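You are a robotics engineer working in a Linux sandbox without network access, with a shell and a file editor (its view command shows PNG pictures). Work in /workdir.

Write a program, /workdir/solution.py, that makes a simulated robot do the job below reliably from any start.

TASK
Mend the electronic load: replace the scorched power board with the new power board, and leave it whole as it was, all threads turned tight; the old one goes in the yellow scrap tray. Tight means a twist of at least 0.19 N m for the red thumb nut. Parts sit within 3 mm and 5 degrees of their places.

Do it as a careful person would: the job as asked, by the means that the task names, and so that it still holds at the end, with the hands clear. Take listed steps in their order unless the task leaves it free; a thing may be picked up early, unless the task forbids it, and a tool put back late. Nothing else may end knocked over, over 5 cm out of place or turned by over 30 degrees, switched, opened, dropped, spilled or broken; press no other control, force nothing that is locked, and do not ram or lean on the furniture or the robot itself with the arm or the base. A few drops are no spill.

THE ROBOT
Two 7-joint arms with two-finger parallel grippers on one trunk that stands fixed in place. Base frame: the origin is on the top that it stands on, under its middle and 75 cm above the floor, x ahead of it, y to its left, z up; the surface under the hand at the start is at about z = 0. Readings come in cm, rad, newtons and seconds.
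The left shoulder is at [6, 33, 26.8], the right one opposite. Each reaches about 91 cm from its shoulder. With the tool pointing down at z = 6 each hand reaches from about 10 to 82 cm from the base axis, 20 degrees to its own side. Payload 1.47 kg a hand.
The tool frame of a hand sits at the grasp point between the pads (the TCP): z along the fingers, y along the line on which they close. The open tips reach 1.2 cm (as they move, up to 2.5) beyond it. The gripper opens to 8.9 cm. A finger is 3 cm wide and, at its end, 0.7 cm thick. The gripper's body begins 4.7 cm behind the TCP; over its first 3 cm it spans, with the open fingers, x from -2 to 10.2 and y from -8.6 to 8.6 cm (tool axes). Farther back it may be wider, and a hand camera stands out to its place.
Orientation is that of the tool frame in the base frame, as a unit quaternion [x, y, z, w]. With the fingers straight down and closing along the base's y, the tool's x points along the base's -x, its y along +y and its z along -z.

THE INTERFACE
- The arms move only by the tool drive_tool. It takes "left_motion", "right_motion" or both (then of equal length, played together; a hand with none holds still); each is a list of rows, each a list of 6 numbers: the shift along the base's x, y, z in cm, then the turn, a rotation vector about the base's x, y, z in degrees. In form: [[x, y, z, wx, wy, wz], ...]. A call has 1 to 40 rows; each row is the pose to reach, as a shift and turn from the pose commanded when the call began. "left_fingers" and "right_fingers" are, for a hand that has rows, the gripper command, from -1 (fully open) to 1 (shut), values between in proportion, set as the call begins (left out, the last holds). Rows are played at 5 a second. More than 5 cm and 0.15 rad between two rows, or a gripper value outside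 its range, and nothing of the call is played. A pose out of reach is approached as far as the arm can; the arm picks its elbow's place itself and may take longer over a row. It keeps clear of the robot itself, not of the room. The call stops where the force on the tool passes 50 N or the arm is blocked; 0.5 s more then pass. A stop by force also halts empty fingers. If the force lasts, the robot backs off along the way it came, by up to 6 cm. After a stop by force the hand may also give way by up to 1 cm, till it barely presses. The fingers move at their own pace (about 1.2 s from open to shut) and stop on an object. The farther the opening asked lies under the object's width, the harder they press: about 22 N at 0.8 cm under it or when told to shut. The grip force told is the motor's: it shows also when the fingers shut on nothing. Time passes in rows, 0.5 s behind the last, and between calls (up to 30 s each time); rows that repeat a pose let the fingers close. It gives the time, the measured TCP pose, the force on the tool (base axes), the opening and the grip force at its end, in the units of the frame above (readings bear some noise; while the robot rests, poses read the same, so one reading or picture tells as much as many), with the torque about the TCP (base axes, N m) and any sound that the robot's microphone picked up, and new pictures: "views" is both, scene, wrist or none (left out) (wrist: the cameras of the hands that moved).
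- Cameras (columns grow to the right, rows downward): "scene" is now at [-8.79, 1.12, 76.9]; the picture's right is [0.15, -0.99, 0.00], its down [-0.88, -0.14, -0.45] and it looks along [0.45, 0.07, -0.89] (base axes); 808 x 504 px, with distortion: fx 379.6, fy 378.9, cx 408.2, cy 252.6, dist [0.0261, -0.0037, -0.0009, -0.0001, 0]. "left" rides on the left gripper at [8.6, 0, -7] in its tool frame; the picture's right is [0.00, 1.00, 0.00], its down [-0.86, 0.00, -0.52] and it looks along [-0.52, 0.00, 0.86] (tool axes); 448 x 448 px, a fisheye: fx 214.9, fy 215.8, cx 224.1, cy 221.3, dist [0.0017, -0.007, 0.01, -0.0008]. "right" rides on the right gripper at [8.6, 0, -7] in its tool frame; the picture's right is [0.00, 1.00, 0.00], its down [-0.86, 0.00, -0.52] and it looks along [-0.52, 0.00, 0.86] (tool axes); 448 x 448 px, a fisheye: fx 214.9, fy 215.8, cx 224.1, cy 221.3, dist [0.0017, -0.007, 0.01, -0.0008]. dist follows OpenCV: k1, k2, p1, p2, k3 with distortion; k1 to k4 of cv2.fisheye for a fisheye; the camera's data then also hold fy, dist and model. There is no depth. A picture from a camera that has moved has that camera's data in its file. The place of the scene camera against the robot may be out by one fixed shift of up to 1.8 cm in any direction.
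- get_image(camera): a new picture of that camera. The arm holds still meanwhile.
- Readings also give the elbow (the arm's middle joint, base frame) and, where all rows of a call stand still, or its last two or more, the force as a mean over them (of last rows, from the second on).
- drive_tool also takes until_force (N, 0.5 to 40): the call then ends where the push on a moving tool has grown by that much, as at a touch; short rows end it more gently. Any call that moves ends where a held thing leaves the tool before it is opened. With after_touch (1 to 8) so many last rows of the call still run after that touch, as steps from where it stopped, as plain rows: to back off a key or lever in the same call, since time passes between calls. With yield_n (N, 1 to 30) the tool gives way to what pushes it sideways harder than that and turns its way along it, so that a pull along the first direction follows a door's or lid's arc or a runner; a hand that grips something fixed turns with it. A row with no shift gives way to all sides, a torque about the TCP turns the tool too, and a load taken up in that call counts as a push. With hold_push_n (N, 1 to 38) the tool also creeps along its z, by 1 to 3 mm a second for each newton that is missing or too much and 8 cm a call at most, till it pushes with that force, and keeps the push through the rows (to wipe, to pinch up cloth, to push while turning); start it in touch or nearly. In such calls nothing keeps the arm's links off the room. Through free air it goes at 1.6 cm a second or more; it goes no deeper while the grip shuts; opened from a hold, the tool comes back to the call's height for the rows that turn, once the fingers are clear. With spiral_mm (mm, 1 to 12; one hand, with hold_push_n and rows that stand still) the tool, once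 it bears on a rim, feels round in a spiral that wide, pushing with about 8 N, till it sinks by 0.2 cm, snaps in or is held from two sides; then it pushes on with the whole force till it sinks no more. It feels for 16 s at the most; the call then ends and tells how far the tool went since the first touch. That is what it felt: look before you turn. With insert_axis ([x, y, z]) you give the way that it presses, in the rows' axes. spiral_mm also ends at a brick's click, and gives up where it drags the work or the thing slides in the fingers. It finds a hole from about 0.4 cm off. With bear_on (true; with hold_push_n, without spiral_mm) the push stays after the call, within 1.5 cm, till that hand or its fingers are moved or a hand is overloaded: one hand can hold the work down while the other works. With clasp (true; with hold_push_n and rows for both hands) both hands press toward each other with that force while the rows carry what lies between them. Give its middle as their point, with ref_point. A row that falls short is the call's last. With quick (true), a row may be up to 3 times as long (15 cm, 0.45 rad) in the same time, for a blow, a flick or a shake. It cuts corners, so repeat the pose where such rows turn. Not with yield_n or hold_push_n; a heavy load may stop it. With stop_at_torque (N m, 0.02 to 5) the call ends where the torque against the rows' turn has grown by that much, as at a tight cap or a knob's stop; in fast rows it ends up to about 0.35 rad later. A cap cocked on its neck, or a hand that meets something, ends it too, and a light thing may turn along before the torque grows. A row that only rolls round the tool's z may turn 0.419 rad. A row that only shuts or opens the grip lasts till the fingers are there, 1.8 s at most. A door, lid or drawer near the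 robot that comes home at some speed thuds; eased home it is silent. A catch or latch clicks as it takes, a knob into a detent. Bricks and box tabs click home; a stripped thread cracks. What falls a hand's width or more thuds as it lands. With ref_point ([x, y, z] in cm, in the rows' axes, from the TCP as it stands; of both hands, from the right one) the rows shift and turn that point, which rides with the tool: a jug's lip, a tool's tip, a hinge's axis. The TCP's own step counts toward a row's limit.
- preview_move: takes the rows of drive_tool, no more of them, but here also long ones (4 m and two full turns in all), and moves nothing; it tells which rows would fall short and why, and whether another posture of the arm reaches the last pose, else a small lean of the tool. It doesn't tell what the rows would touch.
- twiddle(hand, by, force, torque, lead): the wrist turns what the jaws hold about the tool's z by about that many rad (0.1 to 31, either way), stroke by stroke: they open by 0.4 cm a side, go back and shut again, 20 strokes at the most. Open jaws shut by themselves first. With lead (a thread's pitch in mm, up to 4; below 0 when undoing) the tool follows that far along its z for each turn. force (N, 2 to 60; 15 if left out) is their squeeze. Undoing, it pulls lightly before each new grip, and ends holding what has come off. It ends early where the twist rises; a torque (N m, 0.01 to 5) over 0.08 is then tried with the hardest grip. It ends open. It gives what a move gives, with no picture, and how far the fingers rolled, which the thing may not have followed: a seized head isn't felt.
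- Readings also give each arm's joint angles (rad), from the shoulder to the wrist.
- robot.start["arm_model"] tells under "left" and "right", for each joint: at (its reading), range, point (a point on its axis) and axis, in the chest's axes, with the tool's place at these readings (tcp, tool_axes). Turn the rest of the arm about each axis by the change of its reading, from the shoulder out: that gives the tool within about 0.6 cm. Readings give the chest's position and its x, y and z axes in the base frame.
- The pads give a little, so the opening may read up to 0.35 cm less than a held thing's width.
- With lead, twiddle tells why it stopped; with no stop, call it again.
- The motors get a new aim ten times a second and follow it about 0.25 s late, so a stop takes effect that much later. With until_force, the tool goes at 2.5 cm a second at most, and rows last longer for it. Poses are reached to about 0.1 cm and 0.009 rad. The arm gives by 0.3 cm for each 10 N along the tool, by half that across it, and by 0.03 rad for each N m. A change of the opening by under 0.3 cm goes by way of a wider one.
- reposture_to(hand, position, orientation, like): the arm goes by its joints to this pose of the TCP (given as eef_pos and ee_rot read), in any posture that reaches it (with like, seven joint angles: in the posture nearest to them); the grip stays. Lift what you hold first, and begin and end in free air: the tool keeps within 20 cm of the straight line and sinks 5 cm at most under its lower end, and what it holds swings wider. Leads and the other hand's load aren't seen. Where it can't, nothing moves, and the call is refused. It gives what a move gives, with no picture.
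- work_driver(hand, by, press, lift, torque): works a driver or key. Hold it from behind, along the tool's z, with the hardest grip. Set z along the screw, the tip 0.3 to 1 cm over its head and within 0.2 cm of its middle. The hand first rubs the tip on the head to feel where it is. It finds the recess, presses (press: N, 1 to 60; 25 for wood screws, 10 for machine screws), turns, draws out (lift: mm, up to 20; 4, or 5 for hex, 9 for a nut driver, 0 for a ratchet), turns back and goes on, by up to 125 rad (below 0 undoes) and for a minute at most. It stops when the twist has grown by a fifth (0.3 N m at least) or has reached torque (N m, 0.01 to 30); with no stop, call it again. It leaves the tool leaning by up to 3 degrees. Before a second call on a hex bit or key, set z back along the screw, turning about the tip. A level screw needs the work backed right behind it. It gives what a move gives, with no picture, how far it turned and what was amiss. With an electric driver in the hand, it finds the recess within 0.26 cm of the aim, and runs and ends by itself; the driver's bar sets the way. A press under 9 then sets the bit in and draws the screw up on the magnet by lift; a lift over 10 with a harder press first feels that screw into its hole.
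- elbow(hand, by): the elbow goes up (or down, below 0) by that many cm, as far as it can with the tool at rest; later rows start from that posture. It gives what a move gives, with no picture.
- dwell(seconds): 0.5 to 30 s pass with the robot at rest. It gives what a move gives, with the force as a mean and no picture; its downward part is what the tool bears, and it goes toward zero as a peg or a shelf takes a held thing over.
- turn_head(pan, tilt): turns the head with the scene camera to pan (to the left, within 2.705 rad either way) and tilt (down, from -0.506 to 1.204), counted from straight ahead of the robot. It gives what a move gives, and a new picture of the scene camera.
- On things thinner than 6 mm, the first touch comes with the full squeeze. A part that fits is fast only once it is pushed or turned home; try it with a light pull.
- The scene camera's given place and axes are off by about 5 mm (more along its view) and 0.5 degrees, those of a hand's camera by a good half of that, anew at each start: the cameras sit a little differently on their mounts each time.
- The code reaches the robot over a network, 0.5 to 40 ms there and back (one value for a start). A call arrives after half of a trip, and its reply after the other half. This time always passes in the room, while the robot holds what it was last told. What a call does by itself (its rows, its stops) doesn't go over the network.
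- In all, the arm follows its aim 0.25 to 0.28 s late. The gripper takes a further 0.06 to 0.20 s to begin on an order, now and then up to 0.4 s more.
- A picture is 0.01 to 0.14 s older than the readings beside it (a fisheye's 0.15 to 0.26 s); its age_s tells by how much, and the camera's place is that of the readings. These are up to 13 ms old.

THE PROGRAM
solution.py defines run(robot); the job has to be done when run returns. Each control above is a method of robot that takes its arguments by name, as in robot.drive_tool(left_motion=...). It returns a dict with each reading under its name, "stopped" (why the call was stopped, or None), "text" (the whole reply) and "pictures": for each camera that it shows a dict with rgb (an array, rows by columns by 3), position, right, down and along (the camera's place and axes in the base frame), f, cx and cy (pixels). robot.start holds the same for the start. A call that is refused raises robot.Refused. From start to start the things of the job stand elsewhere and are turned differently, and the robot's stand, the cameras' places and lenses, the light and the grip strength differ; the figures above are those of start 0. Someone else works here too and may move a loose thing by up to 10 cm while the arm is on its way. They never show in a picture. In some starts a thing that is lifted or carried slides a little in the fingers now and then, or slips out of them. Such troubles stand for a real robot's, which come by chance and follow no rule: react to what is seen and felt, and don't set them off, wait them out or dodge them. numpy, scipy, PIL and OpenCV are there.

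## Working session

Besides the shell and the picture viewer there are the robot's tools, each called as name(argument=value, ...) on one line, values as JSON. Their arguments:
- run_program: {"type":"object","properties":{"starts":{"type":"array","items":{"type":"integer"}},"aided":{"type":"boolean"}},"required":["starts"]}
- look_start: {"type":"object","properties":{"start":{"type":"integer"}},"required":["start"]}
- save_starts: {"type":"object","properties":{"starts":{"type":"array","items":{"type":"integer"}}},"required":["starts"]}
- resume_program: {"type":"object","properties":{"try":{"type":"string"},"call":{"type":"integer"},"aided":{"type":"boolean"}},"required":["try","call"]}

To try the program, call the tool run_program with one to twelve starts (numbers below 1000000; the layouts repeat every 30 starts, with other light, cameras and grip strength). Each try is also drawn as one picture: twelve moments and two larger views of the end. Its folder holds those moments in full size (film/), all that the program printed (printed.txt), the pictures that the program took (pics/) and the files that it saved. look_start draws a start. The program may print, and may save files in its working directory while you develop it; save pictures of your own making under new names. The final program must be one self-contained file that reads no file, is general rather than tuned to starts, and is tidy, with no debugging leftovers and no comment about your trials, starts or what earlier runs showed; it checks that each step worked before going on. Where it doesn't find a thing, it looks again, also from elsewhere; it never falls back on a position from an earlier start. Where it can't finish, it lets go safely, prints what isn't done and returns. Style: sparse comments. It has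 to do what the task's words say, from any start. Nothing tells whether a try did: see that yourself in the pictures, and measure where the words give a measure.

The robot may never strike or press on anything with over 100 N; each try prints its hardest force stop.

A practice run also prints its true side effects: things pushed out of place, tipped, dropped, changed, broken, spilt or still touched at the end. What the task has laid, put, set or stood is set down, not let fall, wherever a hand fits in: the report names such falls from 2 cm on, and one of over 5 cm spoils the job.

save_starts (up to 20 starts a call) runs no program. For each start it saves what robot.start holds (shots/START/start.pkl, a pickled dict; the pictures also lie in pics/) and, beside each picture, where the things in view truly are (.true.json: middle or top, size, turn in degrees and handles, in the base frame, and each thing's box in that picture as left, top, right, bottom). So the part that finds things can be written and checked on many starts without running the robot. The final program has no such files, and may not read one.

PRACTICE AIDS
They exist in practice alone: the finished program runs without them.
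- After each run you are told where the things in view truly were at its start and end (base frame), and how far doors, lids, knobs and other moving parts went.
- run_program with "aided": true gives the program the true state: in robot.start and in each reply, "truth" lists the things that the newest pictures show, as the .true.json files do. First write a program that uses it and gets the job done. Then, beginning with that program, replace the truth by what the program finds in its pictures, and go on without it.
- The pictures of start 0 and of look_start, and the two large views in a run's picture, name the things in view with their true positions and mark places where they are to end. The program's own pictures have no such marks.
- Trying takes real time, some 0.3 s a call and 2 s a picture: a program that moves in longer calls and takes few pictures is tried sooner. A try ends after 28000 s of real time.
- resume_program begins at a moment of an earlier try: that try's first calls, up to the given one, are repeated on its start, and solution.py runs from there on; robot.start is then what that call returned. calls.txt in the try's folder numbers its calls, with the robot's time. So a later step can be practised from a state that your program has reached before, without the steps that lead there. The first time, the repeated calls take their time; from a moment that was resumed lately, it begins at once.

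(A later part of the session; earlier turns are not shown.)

```bash
cd /workdir; cat src/e_bench.py
```

```text
# ---------------------------------------------------------------- the bench

CELL, CORNER, CELLS = 0.25, np.array([-20.0, -50.0]), (440, 480)
CLUTTER, TALL = 5.2, 30.0


def cells(points):
    index = np.rint((np.asarray(points)[..., :2] - CORNER) / CELL).astype(int)
    return tuple(np.moveaxis(np.clip(index, 0, np.array(CELLS) - 1), -1, 0))


def footprint(points):
    mask = np.zeros(CELLS, np.uint8)
    cv2.fillConvexPoly(mask, cv2.convexHull(np.int32(np.transpose(cells(points)[::-1]))), 1)
    return mask > 0


def grown(heights, by):
    size = 2 * round(by / CELL) + 1
    return cv2.dilate(heights, cv2.getStructuringElement(cv2.MORPH_ELLIPSE, (size, size)))


class Bench:
    """What the head sees of the table: where it is bare, and how high the other things on it may be."""

    def __init__(self, view, things, limbs):
        self.grid = np.dstack([*(np.indices(CELLS) * CELL + CORNER[:, None, None]), np.zeros(CELLS)])
        known, robot = np.zeros((2, *view.table.shape), np.uint8)
        for thing in things:
            for solid in thing.solids:
                hull = cv2.convexHull(np.int32(view.project(apply(thing.pose, solid.corners))))
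                cv2.fillConvexPoly(known, hull, 1)
        known = cv2.dilate(known, np.ones((9, 9)))
        for point in np.vstack([np.linspace(a, b, 30) for a, b in limbs]):
            depth = (point - view.camera[:3, 3]) @ view.camera[:3, 2]
            if depth > 10:
                cv2.circle(robot, np.int32(view.project(point)).tolist(), int(9 * view.focal[0] / depth), 1, -1)
        pixels = view.project(self.grid)
        bare = (view.read(view.table, pixels) > 0.5) & view.inside(pixels)
        other = np.uint8(~bare & (view.read(known, pixels) == 0))
        other = cv2.morphologyEx(other, cv2.MORPH_OPEN, np.ones((5, 5)))
        other = cv2.morphologyEx(other, cv2.MORPH_CLOSE, np.ones((9, 9)))
        self.bare = (other == 0) & (view.read(known, pixels) == 0)
        self.fixed = np.float32(other) * CLUTTER

        # Large pale sheets are leaflets, which stand and lean back.
        pale = np.uint8((view.read(view.pale, pixels) > 0.5) & view.inside(pixels) & (view.read(known | robot, pixels) == 0))
        count, labels, stats, _ = cv2.connectedComponentsWithStats(cv2.morphologyEx(pale, cv2.MORPH_OPEN, np.ones((3, 3))))
        for label in range(1, count):
            if stats[label, cv2.CC_STAT_AREA] * CELL ** 2 > 120:
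                sheet = footprint(self.grid[labels == label])
                inward = cv2.distanceTransform(np.uint8(sheet), cv2.DIST_L2, 5) * CELL
                self.fixed = np.maximum(self.fixed, np.float32(sheet) * np.minimum(TALL, 4 * inward + 3))
                self.bare &= ~sheet

    def heights(self, things, clutter=True):
        heights = self.fixed * np.float32(clutter)
        for thing in things:
            for solid in thing.solids:
                corners = apply(thing.pose, solid.corners)
                np.maximum(heights, corners[:, 2].max(), out=heights, where=footprint(corners))
        return heights


def sunk(heights, points):
    """How far the points would have to rise to be clear."""
    return (heights[cells(points)] - points[..., 2]).max(-1)
```

```bash
cd /workdir; sed -n 1,420p src/f_job.py
```

```text
# ---------------------------------------------------------------- the job

WORK = np.array([26.0, 14.0, 0.0])
OPEN_AIR = [(27, 2, 18), (30, -8, 20), (24, 10, 18)]
LOOK, CARRY, SEATED = 3.0, 3.6, 0.18
LEANS = (0, 8, -8, 15, -15, 24, -24, 33, -33)
OFFSETS = (0, 0.6, -0.6, 1.1, -1.1)
TIPPING_OFFSET = -0.35
LOOKOUTS = [(20, 0, 0), (20, 20, 0), (40, 0, 0), (36, 30, 0), (48, 16, 0), (10, 12, 0), (22, -16, 0)]
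TIME_LIMIT = 2400
PECKS = [(0, 0)] * 2 + [(r * math.cos(a), r * math.sin(a)) for r, start in ((0.11, 0), (0.2, 0.5))
                        for a in start + np.array([0, 3, 1, 4, 2, 5]) * np.pi / 3]


class Eyes:
    """Where the things are, and how to look for them."""

    def __init__(self, robot):
        self.arm = Arm(robot)
        on_load = [LOAD[0], *walls(4.24, 2.94, 0.3, 4.6, FRAME_TOP), *LOAD[2:]]
        on_tray = [Prism(TRAY[0].outline, 0, TRAY_FLOOR), *walls(6.2, 4.7, 0.3, 0, 2.8)]
        self.load = Thing('load', [Form(Shape(LOAD, 0.4), 360, solids=on_load)], 0.5)
        self.tray = Thing('scrap tray', [Form(Shape(TRAY, 0.6), 180, solids=on_tray)], 0.4)
        self.old = make_board('scorched board', 'dark', 'dark', 0.35)
        self.new = make_board('new board', 'green', 'yellow', 0.45)
        self.sink = make_plate('heat sink', SINK, 5.2, 1.37, 6.2, 4.6, 1.0, 0.3)
        self.fan = make_plate('fan', FAN, 8.1, 0.66, 5.0, 5.0, 1.6, 0.35)
        self.plates = [self.sink, self.fan]
        self.spacers = make_pair('spacer', spacer_forms(), 5.7, 1.6, 0.4)
        self.nuts = make_pair('nut', nut_forms(), 8.4, 0.9, 0.45)
        self.parts = [self.new, self.old, self.sink, *self.spacers, self.fan, *self.nuts]
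        for part in self.parts[1:]:
            part.seated = True
        self.held = self.hold = self.width = self.bench = None
        self.mount, self.head_shift = np.eye(4), np.eye(4)

    def standing(self, *but):
        return [t for t in (self.load, self.tray, *self.parts)
                if t.pose is not None and not t.lost and t not in (self.held, *but)]

    def assembly(self):
        """The load with what now sits on its studs."""
        on = [p.moved(part.seat[:3, 3]) for part in self.parts[2:] if part.seated for p in part.shape.prisms if p.facing > 0]
        return Shape(LOAD + on, 0.6)

    def settle(self, thing, T):
        if thing is self.load:
            for part in self.parts:
                if part.seated:
                    part.pose = T @ (part.seat if thing.pose is None else inv(thing.pose) @ part.pose)
        thing.pose = T if thing.pose is None else thing.alike(T, thing.pose)

    def look(self):
        view = View(self.arm.picture('right'), self.mount)
        view.hand = [(fingers(self.arm.opening) + [PALM], self.arm.tool)]
        return view

    def head_view(self, pan=0.35, down=1.12):
        self.arm.call('turn_head', pan=pan, tilt=down)
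        view = View(self.arm.picture('scene'))
        view.camera, view.hand = self.head_shift @ view.camera, []
        return view

    def screen(self, view, *but):
        """Tell the view what may hide things in it."""
        view.blockers = view.hand + [(t.solids, t.pose) for t in self.standing(*but)]
        if self.held and self.held not in but:
            view.blockers.append((self.held.solids, self.arm.tool @ self.hold))

    def is_own(self, thing, T):
        """False where the pose is that of the thing's twin."""
        return all(norm(apply(T, thing.shape.middle) - t.middle()) > 1.3 for t in self.standing(thing) if t.forms is thing.forms)

    def spot(self, thing, view, centre=None, radius=13):
        """Find a thing in a picture, where it is expected or else round about; tells whether that worked."""
        shape, found = thing.shape, []
        if thing.pose is not None:
            self.screen(view, thing)
            T = refine([view], shape, thing.pose, ON_TABLE, reaches=(8, 5, 3, 2, 2))
            found.append((view.likeness(shape, T) + 0.08, T))
        if not found or found[0][0] < thing.sure + 0.25:
            self.screen(view, thing, *[p for p in self.parts if p.seated and thing is self.load])
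            shape = self.assembly() if thing is self.load else shape
            for T in view.guesses(shape, thing.rests(), thing.pose[:3, 3] if centre is None else centre, radius):
                T = refine([view], shape, T, ON_TABLE)
                found.append((view.likeness(shape, T) * self.is_own(thing, T), T))
        likeness, T = max(found, key=lambda f: f[0], default=(0, None))
        note('spot', thing.name, np.array([f[0] for f in found]), T is not None and T[:3, 3], T is not None and round(heading(T[:, 0]), 1), thing.pose is not None and T is not None and round(thing.apart(thing.pose, T), 2))  #dev
        if likeness < thing.sure:
            return False
        if thing is self.load and thing.pose is not None and thing.apart(thing.pose, T) < 0.15:
            yaw = heading(T[:, 0]) + wrap(heading(thing.pose[:, 0]) - heading(T[:, 0])) / 2
            T = flat(*(T[:3, 3] + thing.pose[:3, 3]) / 2, yaw)
        self.settle(thing, T)
        return True

    def spot_fallen(self, part, views, centre):
        """Find a part that may lie anyhow and on anything; two of the pictures have to agree."""
        ground, found = self.bench.heights(self.standing(part), clutter=False), []
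        for view in views:
            self.screen(view, part)
        for form in part.forms:
            rests, spread, levels = form.rests(), ON_LEDGE, [ground]
            if not part.round:
                slopes = [pose(UP, turn(axis, a)) for axis in 'xy' for a in (-20, 20)]
                rests, spread = rests + [T @ slope for T in rests[::2] for slope in slopes], ANYHOW
                levels = [ground * 0, np.minimum(ground, 4.6), grown(ground, 1)]
            for view, level in [(view, level) for view in views[-2:] for level in levels]:
                for T in view.guesses(form.shape, rests, centre, 18, lambda p: level[cells(p)], 3 if part.round else 5):
                    T = refine([view], form.shape, T, spread, reaches=(8, 5, 3, 2))
                    if view.likeness(form.shape, T) > 0.6 * part.sure and self.is_own(part, T):
                        T = refine(views, form.shape, T, spread, reaches=(8, 5, 3, 2, 2))
                        second, best = sorted(v.likeness(form.shape, T) for v in views)[-2:]
                        found.append((min((best + second) / 2, 1.3 * second), form, T))
        likeness, form, T = max(found, key=lambda f: f[0], default=(0, None, None))
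        note('fallen', part.name, [(round(f[0], 2), part.forms.index(f[1])) for f in sorted(found, key=lambda f: -f[0])[:9]], T is not None and (T[:3, 3], round(heading(T[:, 0])), round(tilt(T))))  #dev
        if likeness < part.sure:
            return False
        if tilt(T) < 3:
            T = flat(*T[:2, 3], T[2, 3] * (T[2, 3] > 0.25), heading(T[:, 0]))
        part.form, part.pose, part.lost = form, T, False
        return True

    def check_hold(self, view, gain=0.27):
        """Follow the held part if it has slid between the pads."""
        part, tool = self.held, self.arm.tool
        self.screen(view, part)
        pads = tool @ pose(UP * 2)
        kept = refine([view], part.shape, tool @ self.hold, HELD_FAST, pads)
        slid = refine([view], part.shape, tool @ self.hold, HELD_LOOSE, pads, (10, 6, 4, 2, 2))
        note('hold', part.name, np.array([view.likeness(part.shape, T) for T in (kept, slid)]), (inv(tool) @ slid - self.hold)[:3, 3], rotvec((inv(tool) @ slid @ inv(self.hold))[:3, :3]))  #dev
        if view.likeness(part.shape, slid) > max(view.likeness(part.shape, kept) + gain, 0.42):
            self.hold = inv(tool) @ slid


class Moves(Eyes):
    """Getting the hand about without touching anything."""

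    def hand_points(self, opening, tips=True):
        return undersides(fingers(opening)[0 if tips else 4:] + HOUSING)

    def clear(self, T, opening, heights, tips=True):
        return sunk(heights, apply(T, self.hand_points(opening, tips))) < -0.2

    def detour(self, goal, place):
        return [pose(place, self.arm.aim[:3, :3]), pose(place, goal[:3, :3])]

    def lead_in(self, T):
        """A roomy way to above a pose, for asking what the arm can reach."""
        up = [raised(U, max(0, 18 - U[2, 3])) for U in (self.arm.aim, T)]
        return self.arm.through([up[0], *self.detour(T, OPEN_AIR[0]), up[1]], 25, 80)[1:]

    def in_reach(self, T, above=LOOK):
        if abs(self.arm.attitude(T)[0] - self.arm.middle_yaw(T)) > YAW_RANGE:
            return False
        path = self.lead_in(T) + [raised(T, above), T]
        return not self.arm.short_rows(path) & {len(path) - 1, len(path)}

    def route(self, stops, heights, points):
        """Rows through the stops, as low as is safe with a part in hand, and the height at which they end."""
        path = self.arm.through(stops, 1.6 if self.held else 2.5)
        given = np.array([T[2, 3] for T in path])
        need = given + [sunk(heights, apply(T, points)) for T in path]
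        if need.max() > max(24, need[0] + 2, need[-1] + 2):
            return None
        level = np.r_[max(need[0], given[0]), need[1:-1], max(need[-1], given[-1])]
        level = np.minimum(np.maximum.accumulate(level), np.maximum.accumulate(level[::-1])[::-1])
        if not self.held or len(stops) > 1:
            level = np.maximum(level, given)
        corners = [raised(path[0], level[0] - given[0])]
        for i in range(1, len(path)):
            if min(level[i - 1:i + 1]) < max(need[i - 1:i + 1]) - 0.4:
                low = i - 1 if level[i - 1] < level[i] else i
                corners.append(raised(path[low], max(level[i - 1:i + 1]) - given[low]))
            corners.append(raised(path[i], level[i] - given[i]))
        return self.arm.through(corners, 2.1 if self.held else 4, 8.3)[1:]

    def travel(self, goal, opening=None):
        """Go to a pose over whatever stands between."""
        arm = self.arm
        heights = np.maximum(grown(self.bench.heights(self.standing()), 1.5) + 1, CARRY)
        points = [self.hand_points(w) for w in {arm.opening, opening or arm.opening}]
        points = np.vstack(points + ([apply(self.hold, self.held.shape.points)] if self.held else []))
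        for stops in [[]] + [self.detour(goal, place) for place in OPEN_AIR]:
            rows = self.route(stops + [goal], heights, points)
            if rows and not arm.short_rows(rows[::-(len(rows) // 39 + 1)][::-1] + [goal]):
                break
        else:
            raise Trouble('there is no free way for the hand')
        note('travel', len(stops), len(rows), 'top', round(max(T[2, 3] for T in rows), 1))  #dev
        arm.go(rows, **({} if opening is None else {'right_fingers': gripper_command(opening)}))
        if opening is not None and abs(arm.opening - opening) > 0.3:
            arm.grip(opening)
        if arm.aim[2, 3] > goal[2, 3] + 0.15:
            if arm.meets(goal, 5, 0.5):
                raise Trouble('the hand met something on its way down')
            arm.go([goal])

    def views_of(self, place, yaws, height):
        """Pictures of a place from above, with the hand turned each way that it can be."""
        heights = grown(self.bench.heights(self.standing()), 1.5)
        inward = (OPEN_AIR[0] - place) * [1, 1, 0]
        inward /= max(norm(inward), 12)
        for count, yaw in enumerate(yaws):
            for shift in (0, 4, 8, 12):
                T = flat(*(place + inward * shift)[:2], height, yaw) @ pose((2, 4.5 * (-1) ** count, 0), DOWN)
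                if self.clear(T, 8.8, heights) and self.in_reach(T, 0):
                    self.travel(T, None if self.held else 8.8)
                    yield self.look()
                    break

    def hunt(self, thing):
        """Look for a thing round its last place from several sides, then all over the table."""
        note('hunt', thing.name)  #dev
        for count, place in enumerate([thing.middle(), *np.array(LOOKOUTS, float)]):
            views = []
            for view in self.views_of(place, (-20, -160) if count else (-20, -110, -200, -260, 20), 16):
                views.append(view)
                if not thing.lost and self.spot(thing, view, place, 18):
                    return
                if thing in self.parts and len(views) > 1 and self.spot_fallen(thing, views, place):
                    return
        raise Trouble(f'the {thing.name} is nowhere to be seen')

    def follow(self, thing, view):
        """Bring a thing's pose up to date; tells whether it was where it was expected."""
        before, here = thing.pose, self.spot(thing, view)
        if not here or thing not in self.parts and thing.apart(before, thing.pose) > 2.5:
            self.hunt(thing)
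        return here and thing.apart(before, thing.pose) < 0.7

    def survey(self):
        """Find the things from the head, calibrate the hand's camera on the load, and map the table."""
        arm = self.arm
        arm.go(arm.through([raised(arm.aim, max(0, 37 - arm.aim[2, 3])), pose((34, -22, 37), DOWN)], 3)[1:])
        arm.fold_left()
        wanted, view = (self.load, self.tray, self.new), None
        for pan, down in ((0.35, 1.12), (0.1, 1.2), (0.6, 1.0), (0.3, 0.9)):
            if any(t.pose is None for t in wanted):
                other = self.head_view(pan, down)
                if self.load.pose is None and self.spot(self.load, other, WORK, 34):
                    view = other
                    self.level_head(view)
                for thing in wanted[1:]:
                    if view and thing.pose is None:
                        self.spot(thing, other, WORK, 34)
        if view is None:
            raise Trouble('the load is nowhere to be seen')
        limbs = self.limbs()
        self.bench = Bench(view, self.standing(), limbs)
        seen = self.load.pose
        moved = self.calibrate_hand()
        if not moved:
            shift = self.load.pose @ inv(seen)
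            view.camera = shift @ view.camera
            for thing in (self.tray, self.new):
                if thing.pose is not None:
                    thing.pose = shift @ thing.pose
            self.bench = Bench(view, self.standing(), limbs)
        for thing in wanted:
            if thing.pose is None:
                thing.pose = pose(WORK)
                self.hunt(thing)

    def level_head(self, view):
        """Correct the height of the head's camera by how large the load looks."""
        T = refine([view], self.assembly(), self.load.pose, ANY_HEIGHT, reaches=(3, 3, 2, 2))
        self.head_shift = pose(-UP * T[2, 3])
        view.camera = self.head_shift @ view.camera
        self.settle(self.load, self.head_shift @ T)

    def limbs(self):
        start, limbs = self.arm.robot.start, []
        for side in ('left', 'right'):
            shoulder, hand = np.add(start['arm_model'][side]['point'][0], start['chest position']), self.arm.hand(side)
            joints = [shoulder * [1, 1, 0], shoulder, self.arm.reply[f'{side}_elbow'], apply(hand, -24 * UP), hand[:3, 3]]
            limbs += zip(joints, joints[1:])
        return limbs

    def calibrate_hand(self):
        """Tells whether the load was somewhere else than the head saw it."""
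        shape, start = self.assembly(), self.load.pose
        for _ in range(3):
            views, poses = [], []
            for view in self.views_of(apply(self.load.pose, [1, 0, 0]), (10, -10, -60, -100, -140, -180), 15.5):
                view.blockers = view.hand
                tries = view.guesses(shape, [pose(axes=self.load.pose[:3, :3])], self.load.pose[:3, 3], 3.5, count=4)
                tries = [refine([view], shape, T, (1, 1, 1, 0.01, 0.01, 0.05), reaches=(8, 5, 3, 2, 2)) for T in tries]
                T = max(tries, key=lambda T: view.likeness(shape, T), default=None)
                note('cal view', T is not None and round(view.likeness(shape, T), 2))  #dev
                if T is None or view.likeness(shape, T) < 0.55:
                    break
                views.append(view)
                poses.append(T)
            if len(views) >= 3:
                for _ in range(2):
                    mount, T = calibrate(views, shape, poses)
                    poses = [T] * len(views)
                    for view in views:
                        view.camera = view.told @ mount
                note('cal', mount[:3, 3], rotvec(mount[:3, :3]), T[:3, 3], heading(T[:, 0]), np.array([v.likeness(shape, T) for v in views]))  #dev
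                if min(view.likeness(shape, T) for view in views) > 0.5:
                    self.mount = mount
                    self.settle(self.load, T)
                    return self.load.apart(start, T) > 3
            self.hunt(self.load)
        raise Trouble("the hand's camera could not be calibrated")


class Job(Moves):
    """Taking parts and putting them where they belong."""

    def obstacles(self, *but):
        return grown(self.bench.heights(self.standing(*but)), 0.25)

    def lands(self, part, goal, hold, width, heights):
        """Whether the hand can put a part that it holds so at a goal, and let go there."""
        T, on_table = goal @ inv(hold), goal[2, 3] < 0.2
        return ((on_table or part not in self.plates or abs(hold[1, 1]) > 0.9)
                and self.clear(T, width + part.slack, heights, on_table)
                and (not part.tipping or self.tipping_spin(part, goal, heights, [0]) is not None)
                and self.in_reach(T, self.drop(part, goal)))

    def drop(self, part, goal):
        return CARRY if goal[2, 3] < 2 else part.depth + 1

    def spins(self, part):
        if part.period:
            return [0, 180] if part.seated and part in self.plates else list(part.widths)
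        if part.seated:
            return [heading(part.pose[:3, :3].T @ self.load.pose[:3, 1]) + a for a in (180, 0)]
        return sorted(range(0, 360, 20), key=lambda s: abs(wrap(heading(part.pose[:, 0]) + s + 40)))

    def choose_grasp(self, part, goals, leans):
        """A spin, lean and offset at which the hand can take the part; if there is one, such as serves at a goal too."""
        heights, fallback = self.obstacles(part), None
        for offset in OFFSETS:
            for lean in leans:
                for spin in self.spins(part):
                    T, width = part.pose @ part.grasp(spin, lean, offset), part.width(spin)
                    if self.clear(T, width + part.slack, heights, not part.seated) and self.in_reach(T):
                        hold = inv(part.grasp(spin if part.period else 0, lean, offset))
                        if not goals or any(self.lands(part, goal, hold, width, heights) for goal in goals):
                            return spin, lean, offset
                        fallback = fallback or (spin, lean, offset)
                        if not part.period:
                            break
            if fallback:
                return fallback
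        raise Trouble(f'the {part.name} is out of reach')

    def close_on(self, part, choose):
        """Come to the part from above and shut the fingers on it; gives the grasp."""
        arm = self.arm
        for _ in range(5):
            way = choose()
            note('grasp', part.name, np.array(way))  #dev
            grasp, width = part.grasp(*way), part.width(way[0])
            self.travel(raised(part.pose @ grasp, LOOK), width + part.slack)
            if self.follow(self.load if part.seated else part, self.look()):
                break
        else:
            raise Trouble(f'the {part.name} does not stay in its place')
        target = part.pose @ grasp
        arm.go(arm.between(arm.aim, raised(target, LOOK - 0.5), 2))
        try:
            if arm.meets(target, 5) and (arm.tool - target)[2, 3] > 0.25:
                raise Trouble(f'the fingers met something above the {part.name}')
            self.shut(part, width)
        except Trouble:
            part.lost = not part.seated
            raise
        return way

    def shut(self, part, width):
        self.arm.grip(0)
        if abs(self.arm.opening - width) > 0.3:
            note('opening', self.arm.opening)  #dev
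            self.arm.grip(width + part.slack)
            raise Trouble(f'the fingers did not get the {part.name}')

    def have(self, part, spin, *way):
        """The pads have centred the part and turned it square; along them it is where it was seen."""
        shift = apply(inv(self.arm.tool) @ part.pose, part.pinch) - apply(inv(part.grasp(spin, *way)), part.pinch)
        self.held, self.hold = part, pose(shift * [1, 0, 1]) @ inv(part.grasp(spin if part.period else 0, *way))
        self.width = self.arm.holding = part.width(spin)

    def lift(self, part, goals=(), leans=LEANS):
        if part.seated and part in self.nuts:
            self.unscrew(part)
        else:
            self.have(part, *self.close_on(part, lambda: self.choose_grasp(part, goals, leans)))
        rim = part.seat[2, 3] + part.depth if part.pose[2, 3] > 3 else 0
        top = raised(self.arm.aim, 1 + max(0, rim - apply(part.pose, part.shape.corners)[:, 2].min()))
        part.seated = False
        for _ in range(6):
            if not self.arm.meets(top, 8):
                return
            top = self.give_way() @ top
        raise Trouble(f'the {part.name} is stuck')

    def tipping_spin(self, part, P, heights, spins):
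        """A spin of the hand at which there is room to tip a part that lies at P."""
        heights = np.where(heights > 0, heights, -1)
        for spin in spins:
            ends = [P @ part.grasp(spin, lean, TIPPING_OFFSET) for lean in part.tipping[::-1]]
            if P[2, 3] < 0.2 and all(self.clear(T, part.width(spin) + part.slack, heights) for T in ends):
                if all(self.in_reach(T) for T in ends):
                    return spin
        return None

    def tip_up(self, part):
        """Turn a fallen part a quarter toward upright, after moving it to where there is room for that."""
        def choose():
            spins = range(0, 360, part.period) if part.period else self.spins(part)
            spin = self.tipping_spin(part, part.pose, self.obstacles(part), spins) if part.tipping else None
            if spin is None:
                raise Cramped(f'there is no room to tip the {part.name}')
```

```bash
cd /workdir; sed -n 420,820p src/f_job.py
```

```text
                raise Cramped(f'there is no room to tip the {part.name}')
            return spin, part.tipping[0], TIPPING_OFFSET

        if self.held is part:
            return self.set_down(part)
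        try:
            spin, lean, offset = self.close_on(part, choose)
        except Cramped:
            return self.lift(part) if part.tipping else None
        self.have(part, spin, lean, offset)
        goal = part.pose @ part.grasp(spin, part.tipping[1], offset)
        self.arm.rise(1, 8)
        self.travel(raised(goal, CARRY - 0.8))
        self.arm.meets(raised(goal, 0.7), 3)
        self.arm.meets(raised(goal, -0.5), 3, 0.12)
        self.let_go(self.arm.tool @ self.hold)
        part.lost = True

    def take(self, part, goals=(), leans=LEANS):
        for _ in range(9):
            if part.lost:
                self.hunt(part)
            if part.tipping:
                self.tip_up(part)
            elif self.held is not part:
                self.lift(part, goals, leans)
            else:
                return
        raise Trouble(f'the {part.name} cannot be stood upright')

    def give_way(self):
        """A small shift with the sideways push on the tool."""
        push = self.arm.force() * [1, 1, 0]
        return pose(push * 0.05 / max(norm(push), 1.5))

    def height_over(self, goal):
        return (self.arm.tool @ self.hold)[2, 3] - goal[2, 3]

    def lower(self, goal, shift=np.eye(4), careful=()):
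        """Lower the held part until it touches, slowly where that is expected; gives its height over the goal."""
        target, rows = shift @ goal @ inv(self.hold), []
        height = self.arm.aim[2, 3] - target[2, 3]
        start = self.arm.aim[:3, 3] - target[:3, 3]
        while height > -0.35:
            height -= 0.1 if any(-0.35 < height - level < 0.65 for level in (0, *careful)) else 0.35
            rows.append(pose(target[:3, 3] + UP * height + start * [1, 1, 0] * max(0, 1 - len(rows)) / 2, self.arm.aim[:3, :3]))
        touched = self.arm.play(rows, until_force=3)
        note('lower', self.held.name, bool(touched), round(self.height_over(goal), 2), ((self.arm.tool @ self.hold) - goal)[:2, 3] * 10)  #dev
        return self.height_over(goal)

    def let_go(self, T):
        part, self.held = self.held, None
        part.pose = T
        self.arm.grip(self.width + part.slack)
        if self.arm.rise(LOOK, 8, 0.5):
            raise Trouble(f'the fingers caught on the {part.name}')
        self.arm.go([self.arm.aim])

    def first_landing(self, goals):
        heights = self.obstacles()
        return next((goal for goal in goals if self.lands(self.held, goal, self.hold, self.width, heights)), None)

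    def spots(self, part, taken, margin):
        """Poses on the bare table with room round them; first those near the load and away from the robot."""
        grid = self.bench.grid[::4, ::4].reshape(-1, 3)
        right, left, mast = (norm(grid[:, :2] - self.arm.shoulder[:2] * side, axis=1) for side in (1, [1, -1], 0))
        ease = np.min([right - 18, 69 - right, left - 17, mast - 11, grid[:, 0] - 4, self.load.pose[0, 3] + 8 - grid[:, 0]], 0)
        cost = norm(grid - self.load.pose[:3, 3], axis=1) + 3 * np.maximum(5 - ease, 0) + 1.2 * np.maximum(30 - left, 0)
        grid, cost = grid[ease > 0], cost[ease > 0]
        room, found = cv2.distanceTransform(np.uint8(~taken), cv2.DIST_L2, 5) * CELL, []
        spins = (-110, -80, -140, -50, -170) if part.tipping else (0, -45, -90, 45, -135, 90, -180)
        for spin in spins:
            T = flat(0, 0, 0, heading(self.load.pose[:, 0]) + spin)
            fits = room[cells(grid[:, None] + apply(T, part.shape.points))].min(1) > margin * (1.4 if part.round else 1)
            found += [(cost[i] + abs(spin - spins[0]) / 25, pose(grid[i]) @ T) for i in np.flatnonzero(fits)]
        return [T for _, T in sorted(found, key=lambda f: f[0])]

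    def arrange(self, parts, taken, heights, margin):
        """A spot for each of the parts, or None."""
        if not parts:
            return {}
        part, tried = parts[0], []
        hold, width = (self.hold, self.width) if part is self.held else (inv(part.grasp(0, 0)), part.width(0))
        for T in self.spots(part, taken, margin):
            if len(tried) < 15 and all(part.apart(T, U) > 4 for U in tried) and self.lands(part, T, hold, width, heights):
                rest = self.arrange(parts[1:], taken | footprint(apply(T, part.shape.corners)), heights, margin)
                if rest is not None:
                    return {part: T, **rest}
                tried.append(T)
        return None

    def parking(self, part):
        """A spot for the held part that leaves room for the two plates."""
        heights = self.bench.heights(self.standing())
        taken = ~self.bench.bare | (heights > 0)
        taken |= grown(np.uint8(footprint(apply(self.load.pose, self.load.shape.corners))), 1) > 0
        plates = [p for p in self.plates if p is part or p.seated and self.old.seated and not part.tipping]
        for parts in (plates + [part] * (part not in plates), [part]):
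            for margin in (1.5, 0.7):
                spots = self.arrange(parts, taken, grown(heights, 0.25), margin)
                if spots:
                    return spots[part]
        raise Trouble(f'there is no room for the {part.name}')

    def vacant(self, view, part, goal):
        self.screen(view)
        points = self.bench.grid[grown(np.uint8(footprint(apply(goal, part.shape.corners))), 1) > 0]
        points = points[view.seen(points, [])]
        note('vacant', len(points), len(points) and (view.read(view.table, view.project(points)) < 0.5).mean())  #dev
        return (view.read(view.table, view.project(points)) < 0.5).sum() < 0.25 * len(points) + 10

    def park(self, part):
        self.take(part)
        self.set_down(part)

    def set_down(self, part):
        goal = self.parking(part)
        self.travel(raised(goal @ inv(self.hold), CARRY))
        view = self.look()
        self.check_hold(view)
        if self.vacant(view, part, goal):
            self.arm.go(self.arm.between(self.arm.aim, raised(goal @ inv(self.hold), CARRY - 0.5), 2))
            if self.lower(goal) < (1.2 if part.round else 0.45):
                self.let_go(goal)
                self.follow(part, self.look())
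                return
        self.bench.bare &= ~footprint(apply(goal, part.shape.corners))
        raise Trouble(f'something is in the way of the {part.name}')

    def tray_goals(self):
        return [self.tray.pose @ flat(0, 0, TRAY_FLOOR, a + b) @ pose((0.7, 0, 0)) for b in (0, 12, -12) for a in (0, 180)]

    def carry(self, part, goals, base):
        """Bring a part to above a goal on a base that may have been moved; gives the goal."""
        self.take(part, goals())
        for _ in range(4):
            goal = self.first_landing(sorted(goals(), key=lambda T: norm(rotvec(T[:3, :3] @ (self.arm.aim @ self.hold)[:3, :3].T))))
            if goal is None:
                self.set_down(part)
                raise Trouble(f'the {part.name} needs another grip')
            on_base = inv(base.pose) @ goal
            self.travel(raised(goal @ inv(self.hold), self.drop(part, goal)))
            view, hold = self.look(), self.hold
            self.check_hold(view)
            if self.follow(base, view) and part.apart(hold, self.hold) < 0.3:
                return base.pose @ on_base
        raise Trouble(f'the {part.name} could not be lined up')

    def in_tray(self, part):
        return part in self.standing() and (abs(apply(inv(self.tray.pose) @ part.pose, part.shape.corners)) < [6.3, 4.8, 4]).all()

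    def scrap(self, part):
        if part.lost:
            self.hunt(part)
        if self.in_tray(part):
            return
        goal = self.carry(part, self.tray_goals, self.tray)
        self.arm.go(self.arm.between(self.arm.aim, raised(goal @ inv(self.hold), CARRY - 0.3), 2))
        if self.lower(goal) > 0.6:
            raise Trouble(f'the {part.name} does not go into the tray')
        self.let_go(goal)
        self.follow(part, self.look())
        if not self.in_tray(part):
            raise Trouble(f'the {part.name} is not in the tray')

    def seat_goals(self, part):
        return [self.load.pose @ part.seat @ flat(0, 0, 0, spin) for spin in ((0,) if part.period else (-90, 90))]

    def pecks(self, part, goal):
        """Hold the part just over its place, a little differently each time; gives the goal and the shift."""
        on_load = inv(self.load.pose) @ goal
        for count, (x, y) in enumerate(PECKS):
            if count:
                self.arm.rise(part.depth + (0.3 if count % 4 != 1 else 1) - self.height_over(goal), 10)
            if count % 4 == 1:
                self.arm.go([self.arm.aim])
                view = self.look()
                self.check_hold(view, 0.27 if count == 1 else 0.12)
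                if not self.follow(self.load, view):
                    break
                goal = self.load.pose @ on_load
            shift = goal @ flat(x, y, 0, 0.5 * (count % 3 - 1) * (count > 1 and not part.round)) @ inv(goal)
            self.arm.go(self.arm.between(self.arm.aim, raised(shift @ goal @ inv(self.hold), part.depth + 0.3), 2))
            yield goal, shift
        raise Trouble(f'the {part.name} does not go onto its place')

    def fit(self, part):
        """Put a part on its seat, over the studs or into the frame; where it catches on a stud, feel round."""
        for goal, shift in self.pecks(part, self.carry(part, lambda: self.seat_goals(part), self.load)):
            if SEATED < self.lower(goal, shift, [part.depth]) < part.depth - 0.4:
                self.arm.play([self.arm.aim] * 3, hold_push_n=4, spiral_mm=2, insert_axis=[0, 0, -1])
                note('spiral', round(self.height_over(goal), 2), self.arm.reply['stopped'])  #dev
            if self.height_over(goal) <= SEATED:
                break
        part.seated = True
        self.let_go(goal)
        self.confirm(part)

    def misplacement(self, part, view):
        """How far from its seat the picture shows a part."""
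        self.screen(view, part)
        seat = self.load.pose @ part.seat
        T = refine([view], part.shape, seat, ON_SEAT)
        note('seat', part.name, round(view.likeness(part.shape, T), 2), (inv(seat) @ T)[:3, 3], rotvec((inv(seat) @ T)[:3, :3]))  #dev
        return part.apart(seat, T) if view.likeness(part.shape, T) > part.sure * 0.7 else math.inf

    def confirm(self, part):
        view = self.look()
        if self.follow(self.load, view) and self.misplacement(part, view) < 0.3:
            return
        for view in self.views_of(part.middle(), (0, -90, -180), 15):
            if self.follow(self.load, view) and self.misplacement(part, view) < 0.3:
                return
        part.seated, part.lost = False, True
        raise Trouble(f'the {part.name} is not on its seat')

    def arc(self, nut):
        """The lean of the hand, and the lowest and highest spin about the stud, for its strokes."""
        arm, seat = self.arm, self.load.pose @ nut.seat
        heights, best = self.obstacles(nut), (0, 0, 0)
        middle = arm.middle_yaw(seat @ nut.grasp(0, 0)) - heading(seat[:, 0])
        spins = middle + np.arange(-144, 145, 12.0)
        for lean in (0, 6, 10, 14):
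            poses = [seat @ nut.grasp(spin, lean) for spin in spins]
            lead = self.lead_in(poses[12]) + poses[12:0:-4]
            short = arm.short_rows(lead + [raised(T, LOOK) for T in poses])
            free = [len(lead) + i + 1 not in short and self.clear(T, 3.5, heights, False) for i, T in enumerate(poses)]
            for high in range(len(spins) - 1, -1, -1):
                low = high
                while free[high] and low > 0 and free[low - 1]:
                    low -= 1
                if spins[high] - spins[low] > best[2] - best[1] + 1:
                    best = lean, spins[low], spins[high]
            if best[2] - best[1] > 130:
                break
        note('arc', nut.name, np.array(best))  #dev
        if best[2] - best[1] < 45:
            raise Trouble(f'the {nut.name} is out of reach')
        return best

    def swing(self, centre, degrees, climb):
        """Rows that turn the hand about an upright axis."""
        start = self.arm.aim
        count = max(1, math.ceil(abs(degrees) / (21 if tilt(start @ pose(axes=DOWN)) < 0.6 else 8)))
        return [flat(*centre[:2], climb * t, degrees * t) @ flat(*-centre[:2]) @ start for t in np.arange(1, count + 1) / count]

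    def stroke(self, centre, degrees, climb, **options):
        return self.arm.play(self.swing(centre, degrees, climb), **options)

    def regrip(self, nut, spin, lean):
        """Open, turn back to the given spin, and shut on the nut again."""
        arm, target = self.arm, nut.pose @ nut.grasp(spin, lean)
        rows = self.swing(nut.pose[:3, 3], arm.attitude(target)[0] - arm.attitude(arm.aim)[0], 0)
        arm.grip(nut.width(0) + nut.slack)
        arm.go(rows + arm.between(rows[-1], target, 1))
        self.shut(nut, nut.width(0))

    def on_thread(self):
        return self.arm.rise(0.5, 4, 0.1)

    def grip_on_stud(self, nut, end):
        arcs = []

        def choose():
            nut.pose = raised(self.load.pose @ nut.seat, nut.pose[2, 3] - nut.seat[2, 3])
            arcs.append(self.arc(nut))
            return arcs[-1][end], arcs[-1][0]

        self.close_on(nut, choose)
        return arcs[-1]

    def unscrew(self, nut):
        lean, low, high = self.grip_on_stud(nut, 1)
        climb = THREAD_PITCH * (high - low) / 360
        for _ in range(math.ceil(1.6 * nut.depth / climb)):
            self.have(nut, low, lean)
            self.held = self.arm.holding = None
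            if self.stroke(nut.pose[:3, 3], high - low, climb):
                raise Trouble(f'the {nut.name} does not turn')
            nut.pose = raised(nut.pose, climb)
            if not self.on_thread():
                self.held, self.arm.holding = nut, self.width
                note('free', nut.pose[2, 3])  #dev
                return
            self.regrip(nut, low, lean)
        raise Trouble(f'the {nut.name} does not come off')

    def start_thread(self, nut):
        lean, low, high = self.arc(nut)
        climb = THREAD_PITCH * (high - low) / 360
        self.take(nut, (), (lean, *LEANS))
        goal = self.carry(nut, lambda: [self.load.pose @ nut.seat @ flat(0, 0, 0, high)], self.load)
        for goal, shift in self.pecks(nut, goal):
            if nut.apart(self.hold, inv(nut.grasp(0, lean))) > 0.4 or norm(rotvec((self.hold @ nut.grasp(0, lean))[:3, :3])) > 5:
                self.set_down(nut)
                raise Trouble(f'the {nut.name} needs another grip')
            self.arm.rise(-0.7, 3, 0.1)
            height, centre = self.height_over(goal), (shift @ goal)[:3, 3]
            note('touch', round(height, 2), ((self.arm.tool @ self.hold) - goal)[:2, 3] * 10)  #dev
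            if abs(height - nut.depth + 0.05) > 0.25:
                continue
            before = self.arm.attitude(self.arm.aim)[0]
            cocked = self.stroke(centre, low - high, -climb - 0.03, stop_at_torque=0.15)
            if not cocked and self.on_thread():
                self.held, nut.seated = None, True
                nut.pose = raised(self.load.pose @ nut.seat, height - climb)
                self.regrip(nut, high, lean)
                return lean, low, high
            self.stroke(centre, before - self.arm.attitude(self.arm.aim)[0], climb)

    def screw_on(self, nut):
        arm, snugs = self.arm, 0
        lean, low, high = self.grip_on_stud(nut, 2) if nut.seated else self.start_thread(nut)
        for _ in range(math.ceil(1.5 * nut.depth / THREAD_PITCH * 360 / (high - low)) + 3):
            before = arm.attitude(arm.aim)[0]
            snug = self.stroke(nut.pose[:3, 3], low - high, THREAD_PITCH * (low - high) / 360, stop_at_torque=0.12)
            climb = THREAD_PITCH * (arm.attitude(arm.aim)[0] - before) / 360
            nut.pose = raised(nut.pose, max(climb, nut.seat[2, 3] - nut.pose[2, 3]))
            note('stroke', round(nut.pose[2, 3], 3), snug and snug[:70], arm.reply['right_wrist_force'], arm.reply['right_ft_torque'])  #dev
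            self.regrip(nut, high, lean)
            if snug or nut.pose[2, 3] < nut.seat[2, 3] + 0.01:
                if self.tighten(nut, snugs > 1):
                    self.held, self.width = nut, nut.width(0)
                    self.let_go(self.load.pose @ nut.seat)
                    return self.confirm(nut)
                snugs += 1
                if snugs > 4:
                    break
                self.regrip(nut, high, lean)
        raise Trouble(f'the {nut.name} does not get tight')

    def tighten(self, nut, slipping):
        """Turn on in small steps, reading the twist before the pads creep; tells whether it got high enough."""
        twists = [0.0] * 3
        while len(twists) < 16 and np.mean(twists[-3:]) < TIGHT:
            self.stroke(nut.pose[:3, 3], -4, 0)
            twists.append(self.arm.reply['right_ft_torque'][2])
        note('twists', np.array(twists[3:]), self.arm.reply['right_grip_force'])  #dev
        return np.mean(twists[-3:]) >= TIGHT or slipping and np.convolve(twists, np.ones(4) / 4).max() > TIGHT_ENOUGH

    def recover(self):
        """Get the hand clear after a step has failed."""
        arm = self.arm
        if self.held and not arm.holding:
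            part, self.held = self.held, None
            part.pose, part.seated, part.lost = arm.tool @ self.hold, False, True
        if not self.held and arm.opening < 3.4:
            arm.grip(3.4)
        if arm.aim[2, 3] < 15:
            arm.rise(LOOK, 10)

    def insist(self, step, part):
        for attempt in range(6):
            if self.arm.reply['clock'] > TIME_LIMIT:
                break
            try:
                if attempt:
                    self.recover()
                return step(part)
            except (Trouble, self.arm.robot.Refused) as trouble:
                print(f'{part.name}: {trouble}')
                note('TROUBLE', part.name, trouble)  #dev
        raise Trouble(f'gave up on the {part.name}')

    def steps(self):
        return ([(f'take off the {p.name}', self.park, p) for p in (*self.nuts, self.fan, *self.spacers, self.sink)]
                + [('put the scorched board in the tray', self.scrap, self.old)]
                + [(f'fit the {p.name}', self.fit, p) for p in (self.new, self.sink, *self.spacers[::-1], self.fan)]
                + [(f'screw on the {p.name}', self.screw_on, p) for p in self.nuts[::-1]])

    def withdraw(self):
        self.recover()
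        if self.held:
            try:
                self.set_down(self.held)
            except Trouble:
                self.recover()
        if self.held:
            self.arm.rise(-self.arm.aim[2, 3], 3, 0.3)
            self.let_go(self.arm.tool @ self.hold)
        self.travel(pose(OPEN_AIR[1], DOWN), 8.8)


def run(robot):
    job = Job(robot)
    steps = job.steps()
    JOB.append(job)  #dev
    try:
        job.survey()
        while steps:
            note('STEP', steps[0][0])  #dev
            job.insist(*steps[0][1:])
            steps.pop(0)
        print('The load is mended.')
    except (Trouble, robot.Refused) as trouble:
        print(f'Stopped: {trouble}. Not done: {", ".join(step[0] for step in steps)}.')
    try:
        if job.bench:
            job.withdraw()
    except (Trouble, robot.Refused) as trouble:
        print(f'The hand could not withdraw: {trouble}.')
```

```bash
cd /workdir; ls dev; cat dev/ed.py dev/y.py dev/build.py; cat dev/replay.py | head -80; ls runs/022_start94 | head; cat dev/recorder.py 2>/dev/null | head -90
```

```text
base.py
baseline_017.py
build.py
dims.pkl
dims.py
dims2.py
drops.py
e1.py
e2.py
e3.py
e4.py
e5.py
e6.py
e7.py
ed.py
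exp.py
kin.py
kin_cls.py
mock.py
rec.py
replay.py
scenes.py
sheet.py
t1.py
t2.py
t3.py
t4.py
t5.py
t6.py
t7.py
t8.py
v1.py
v2.py
v3.py
vis0.py
x.py
x_reach.py
x_tight.py
y.py
y2.py
y3.py
z.py
def sub(f, a, b, n=1):
    s = open(f).read()
    assert s.count(a) >= 1, (f, a[:60])
    assert n != 1 or s.count(a) == 1, (f, a[:60], s.count(a))
    open(f, 'w').write(s.replace(a, b))
def between(f, a, b, new):
    s = open(f).read(); i = s.index(a); j = s.index(b, i) if b else len(s)
    open(f, 'w').write(s[:i] + new + s[j:])
A, B, C, D, E_, F = ['/workdir/src/' + n for n in 'a_geometry.py b_parts.py c_vision.py d_arm.py e_bench.py f_job.py'.split()]
exec(open('/workdir/dev/replay.py').read()); VERBOSE[0]=True
sh = pickle.load(open('/workdir/runs/013_start31/shots.pkl', 'rb'))
def state(shot, job=None):
    class R: pass
    r = R(); r.start = pickle.load(open('/workdir/shots/0/start.pkl', 'rb')); job = Job(r); st = shot[2]['state']; job.arm.reply = shot[3]; job.mount = st['mount']
    for t in (job.load, job.tray, *job.parts): t.pose, t.seated = st['poses'][t.name][:2]
    v = View(sh[0][2]['pictures']['scene']); job.bench = Bench(v, job.standing(), job.limbs()); return job
for i in (8, 10):
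    job = state(sh[i]); v = View(sh[i][2]['pictures']['right'], job.mount); v.hand = [(fingers(8.8) + [PALM], job.arm.tool)]
    job.nuts[0].lost = True; t0 = time.time(); job.spot_fallen(job.nuts[0], [v, v], job.nuts[0].middle()); print(time.time() - t0)
    job.in_reach = lambda T, a=3: True
    print(job.choose_grasp(job.nuts[0], (), LEANS))
    for p in (job.new, job.spacers[0]):
        p.lost = True; t0 = time.time(); job.spot_fallen(p, [v, v], np.array([25, 15, 0.])); print(time.time() - t0)
import sys, glob, re
dev = len(sys.argv) > 1 and sys.argv[1] == 'dev'
text = ''.join(open(f).read() for f in sorted(glob.glob('/workdir/src/*.py')))
if dev: text += open('/workdir/dev/rec.py').read() + ''.join(open('/workdir/dev/' + f).read() for f in sys.argv[2:])
else: text = ''.join(l for l in text.splitlines(True) if not l.rstrip().endswith('#dev'))
open('/workdir/solution.py', 'w').write(text)
compile(text, 'solution.py', 'exec'); print(len(text.splitlines()), 'lines')
"""usage: exec; job, robot = replay(run, upto) replays recorded replies until call number upto"""
import pickle, glob, sys, time
JOB = []
VERBOSE = [False]
def note(*a):
    if VERBOSE[0]: print(*a)
for f in sorted(glob.glob('/workdir/src/*.py')): exec(compile(open(f).read(), f, 'exec'))
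np.set_printoptions(precision=2, suppress=True, linewidth=200)
class Stop(BaseException): pass
class Fake:
    class Refused(Exception): pass
    def __init__(s, run, upto):
        s.start, s.log = pickle.load(open(f'/workdir/runs/{run}/log.pkl', 'rb')); s.i = 0; s.upto = upto
        s.shots = {x[2]['call']: x for x in pickle.load(open(f'/workdir/runs/{run}/shots.pkl', 'rb'))}
    def __getattr__(s, name):
        def g(**k):
            if s.i >= min(s.upto, len(s.log)): raise Stop
            n, kk, r = s.log[s.i]; s.i += 1
            if n != name: print('DIVERGED', s.i, n, name); raise Stop
            if isinstance(r, str) and r.startswith('REFUSED'): raise s.Refused(r)
            if name == 'preview_move': return {'text': r}
            if name == 'get_image': return {'pictures': s.shots[s.i][2]['pictures']}
            return r
        return g
def replay(name, upto):
    robot = Fake(name, upto)
    try: run(robot)
    except Stop: pass
    return JOB[-1], robot
def showmap(job, name='a.png', extra=()):
    h = job.bench.heights(job.standing())
    im = cv2.applyColorMap(np.uint8(np.sqrt(h / 30) * 255), cv2.COLORMAP_JET); im[job.bench.bare & (h == 0)] = 255
    for pts in extra: im[cells(pts)] = (0, 0, 255)
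    im = cv2.resize(np.ascontiguousarray(im[::-1, ::-1]), None, fx=2, fy=2, interpolation=cv2.INTER_NEAREST); cv2.imwrite('/workdir/v/' + name, im); return im
calls.txt
film
film.png
log.pkl
notes.txt
pics
printed.txt
shots.pkl
solution.py
```

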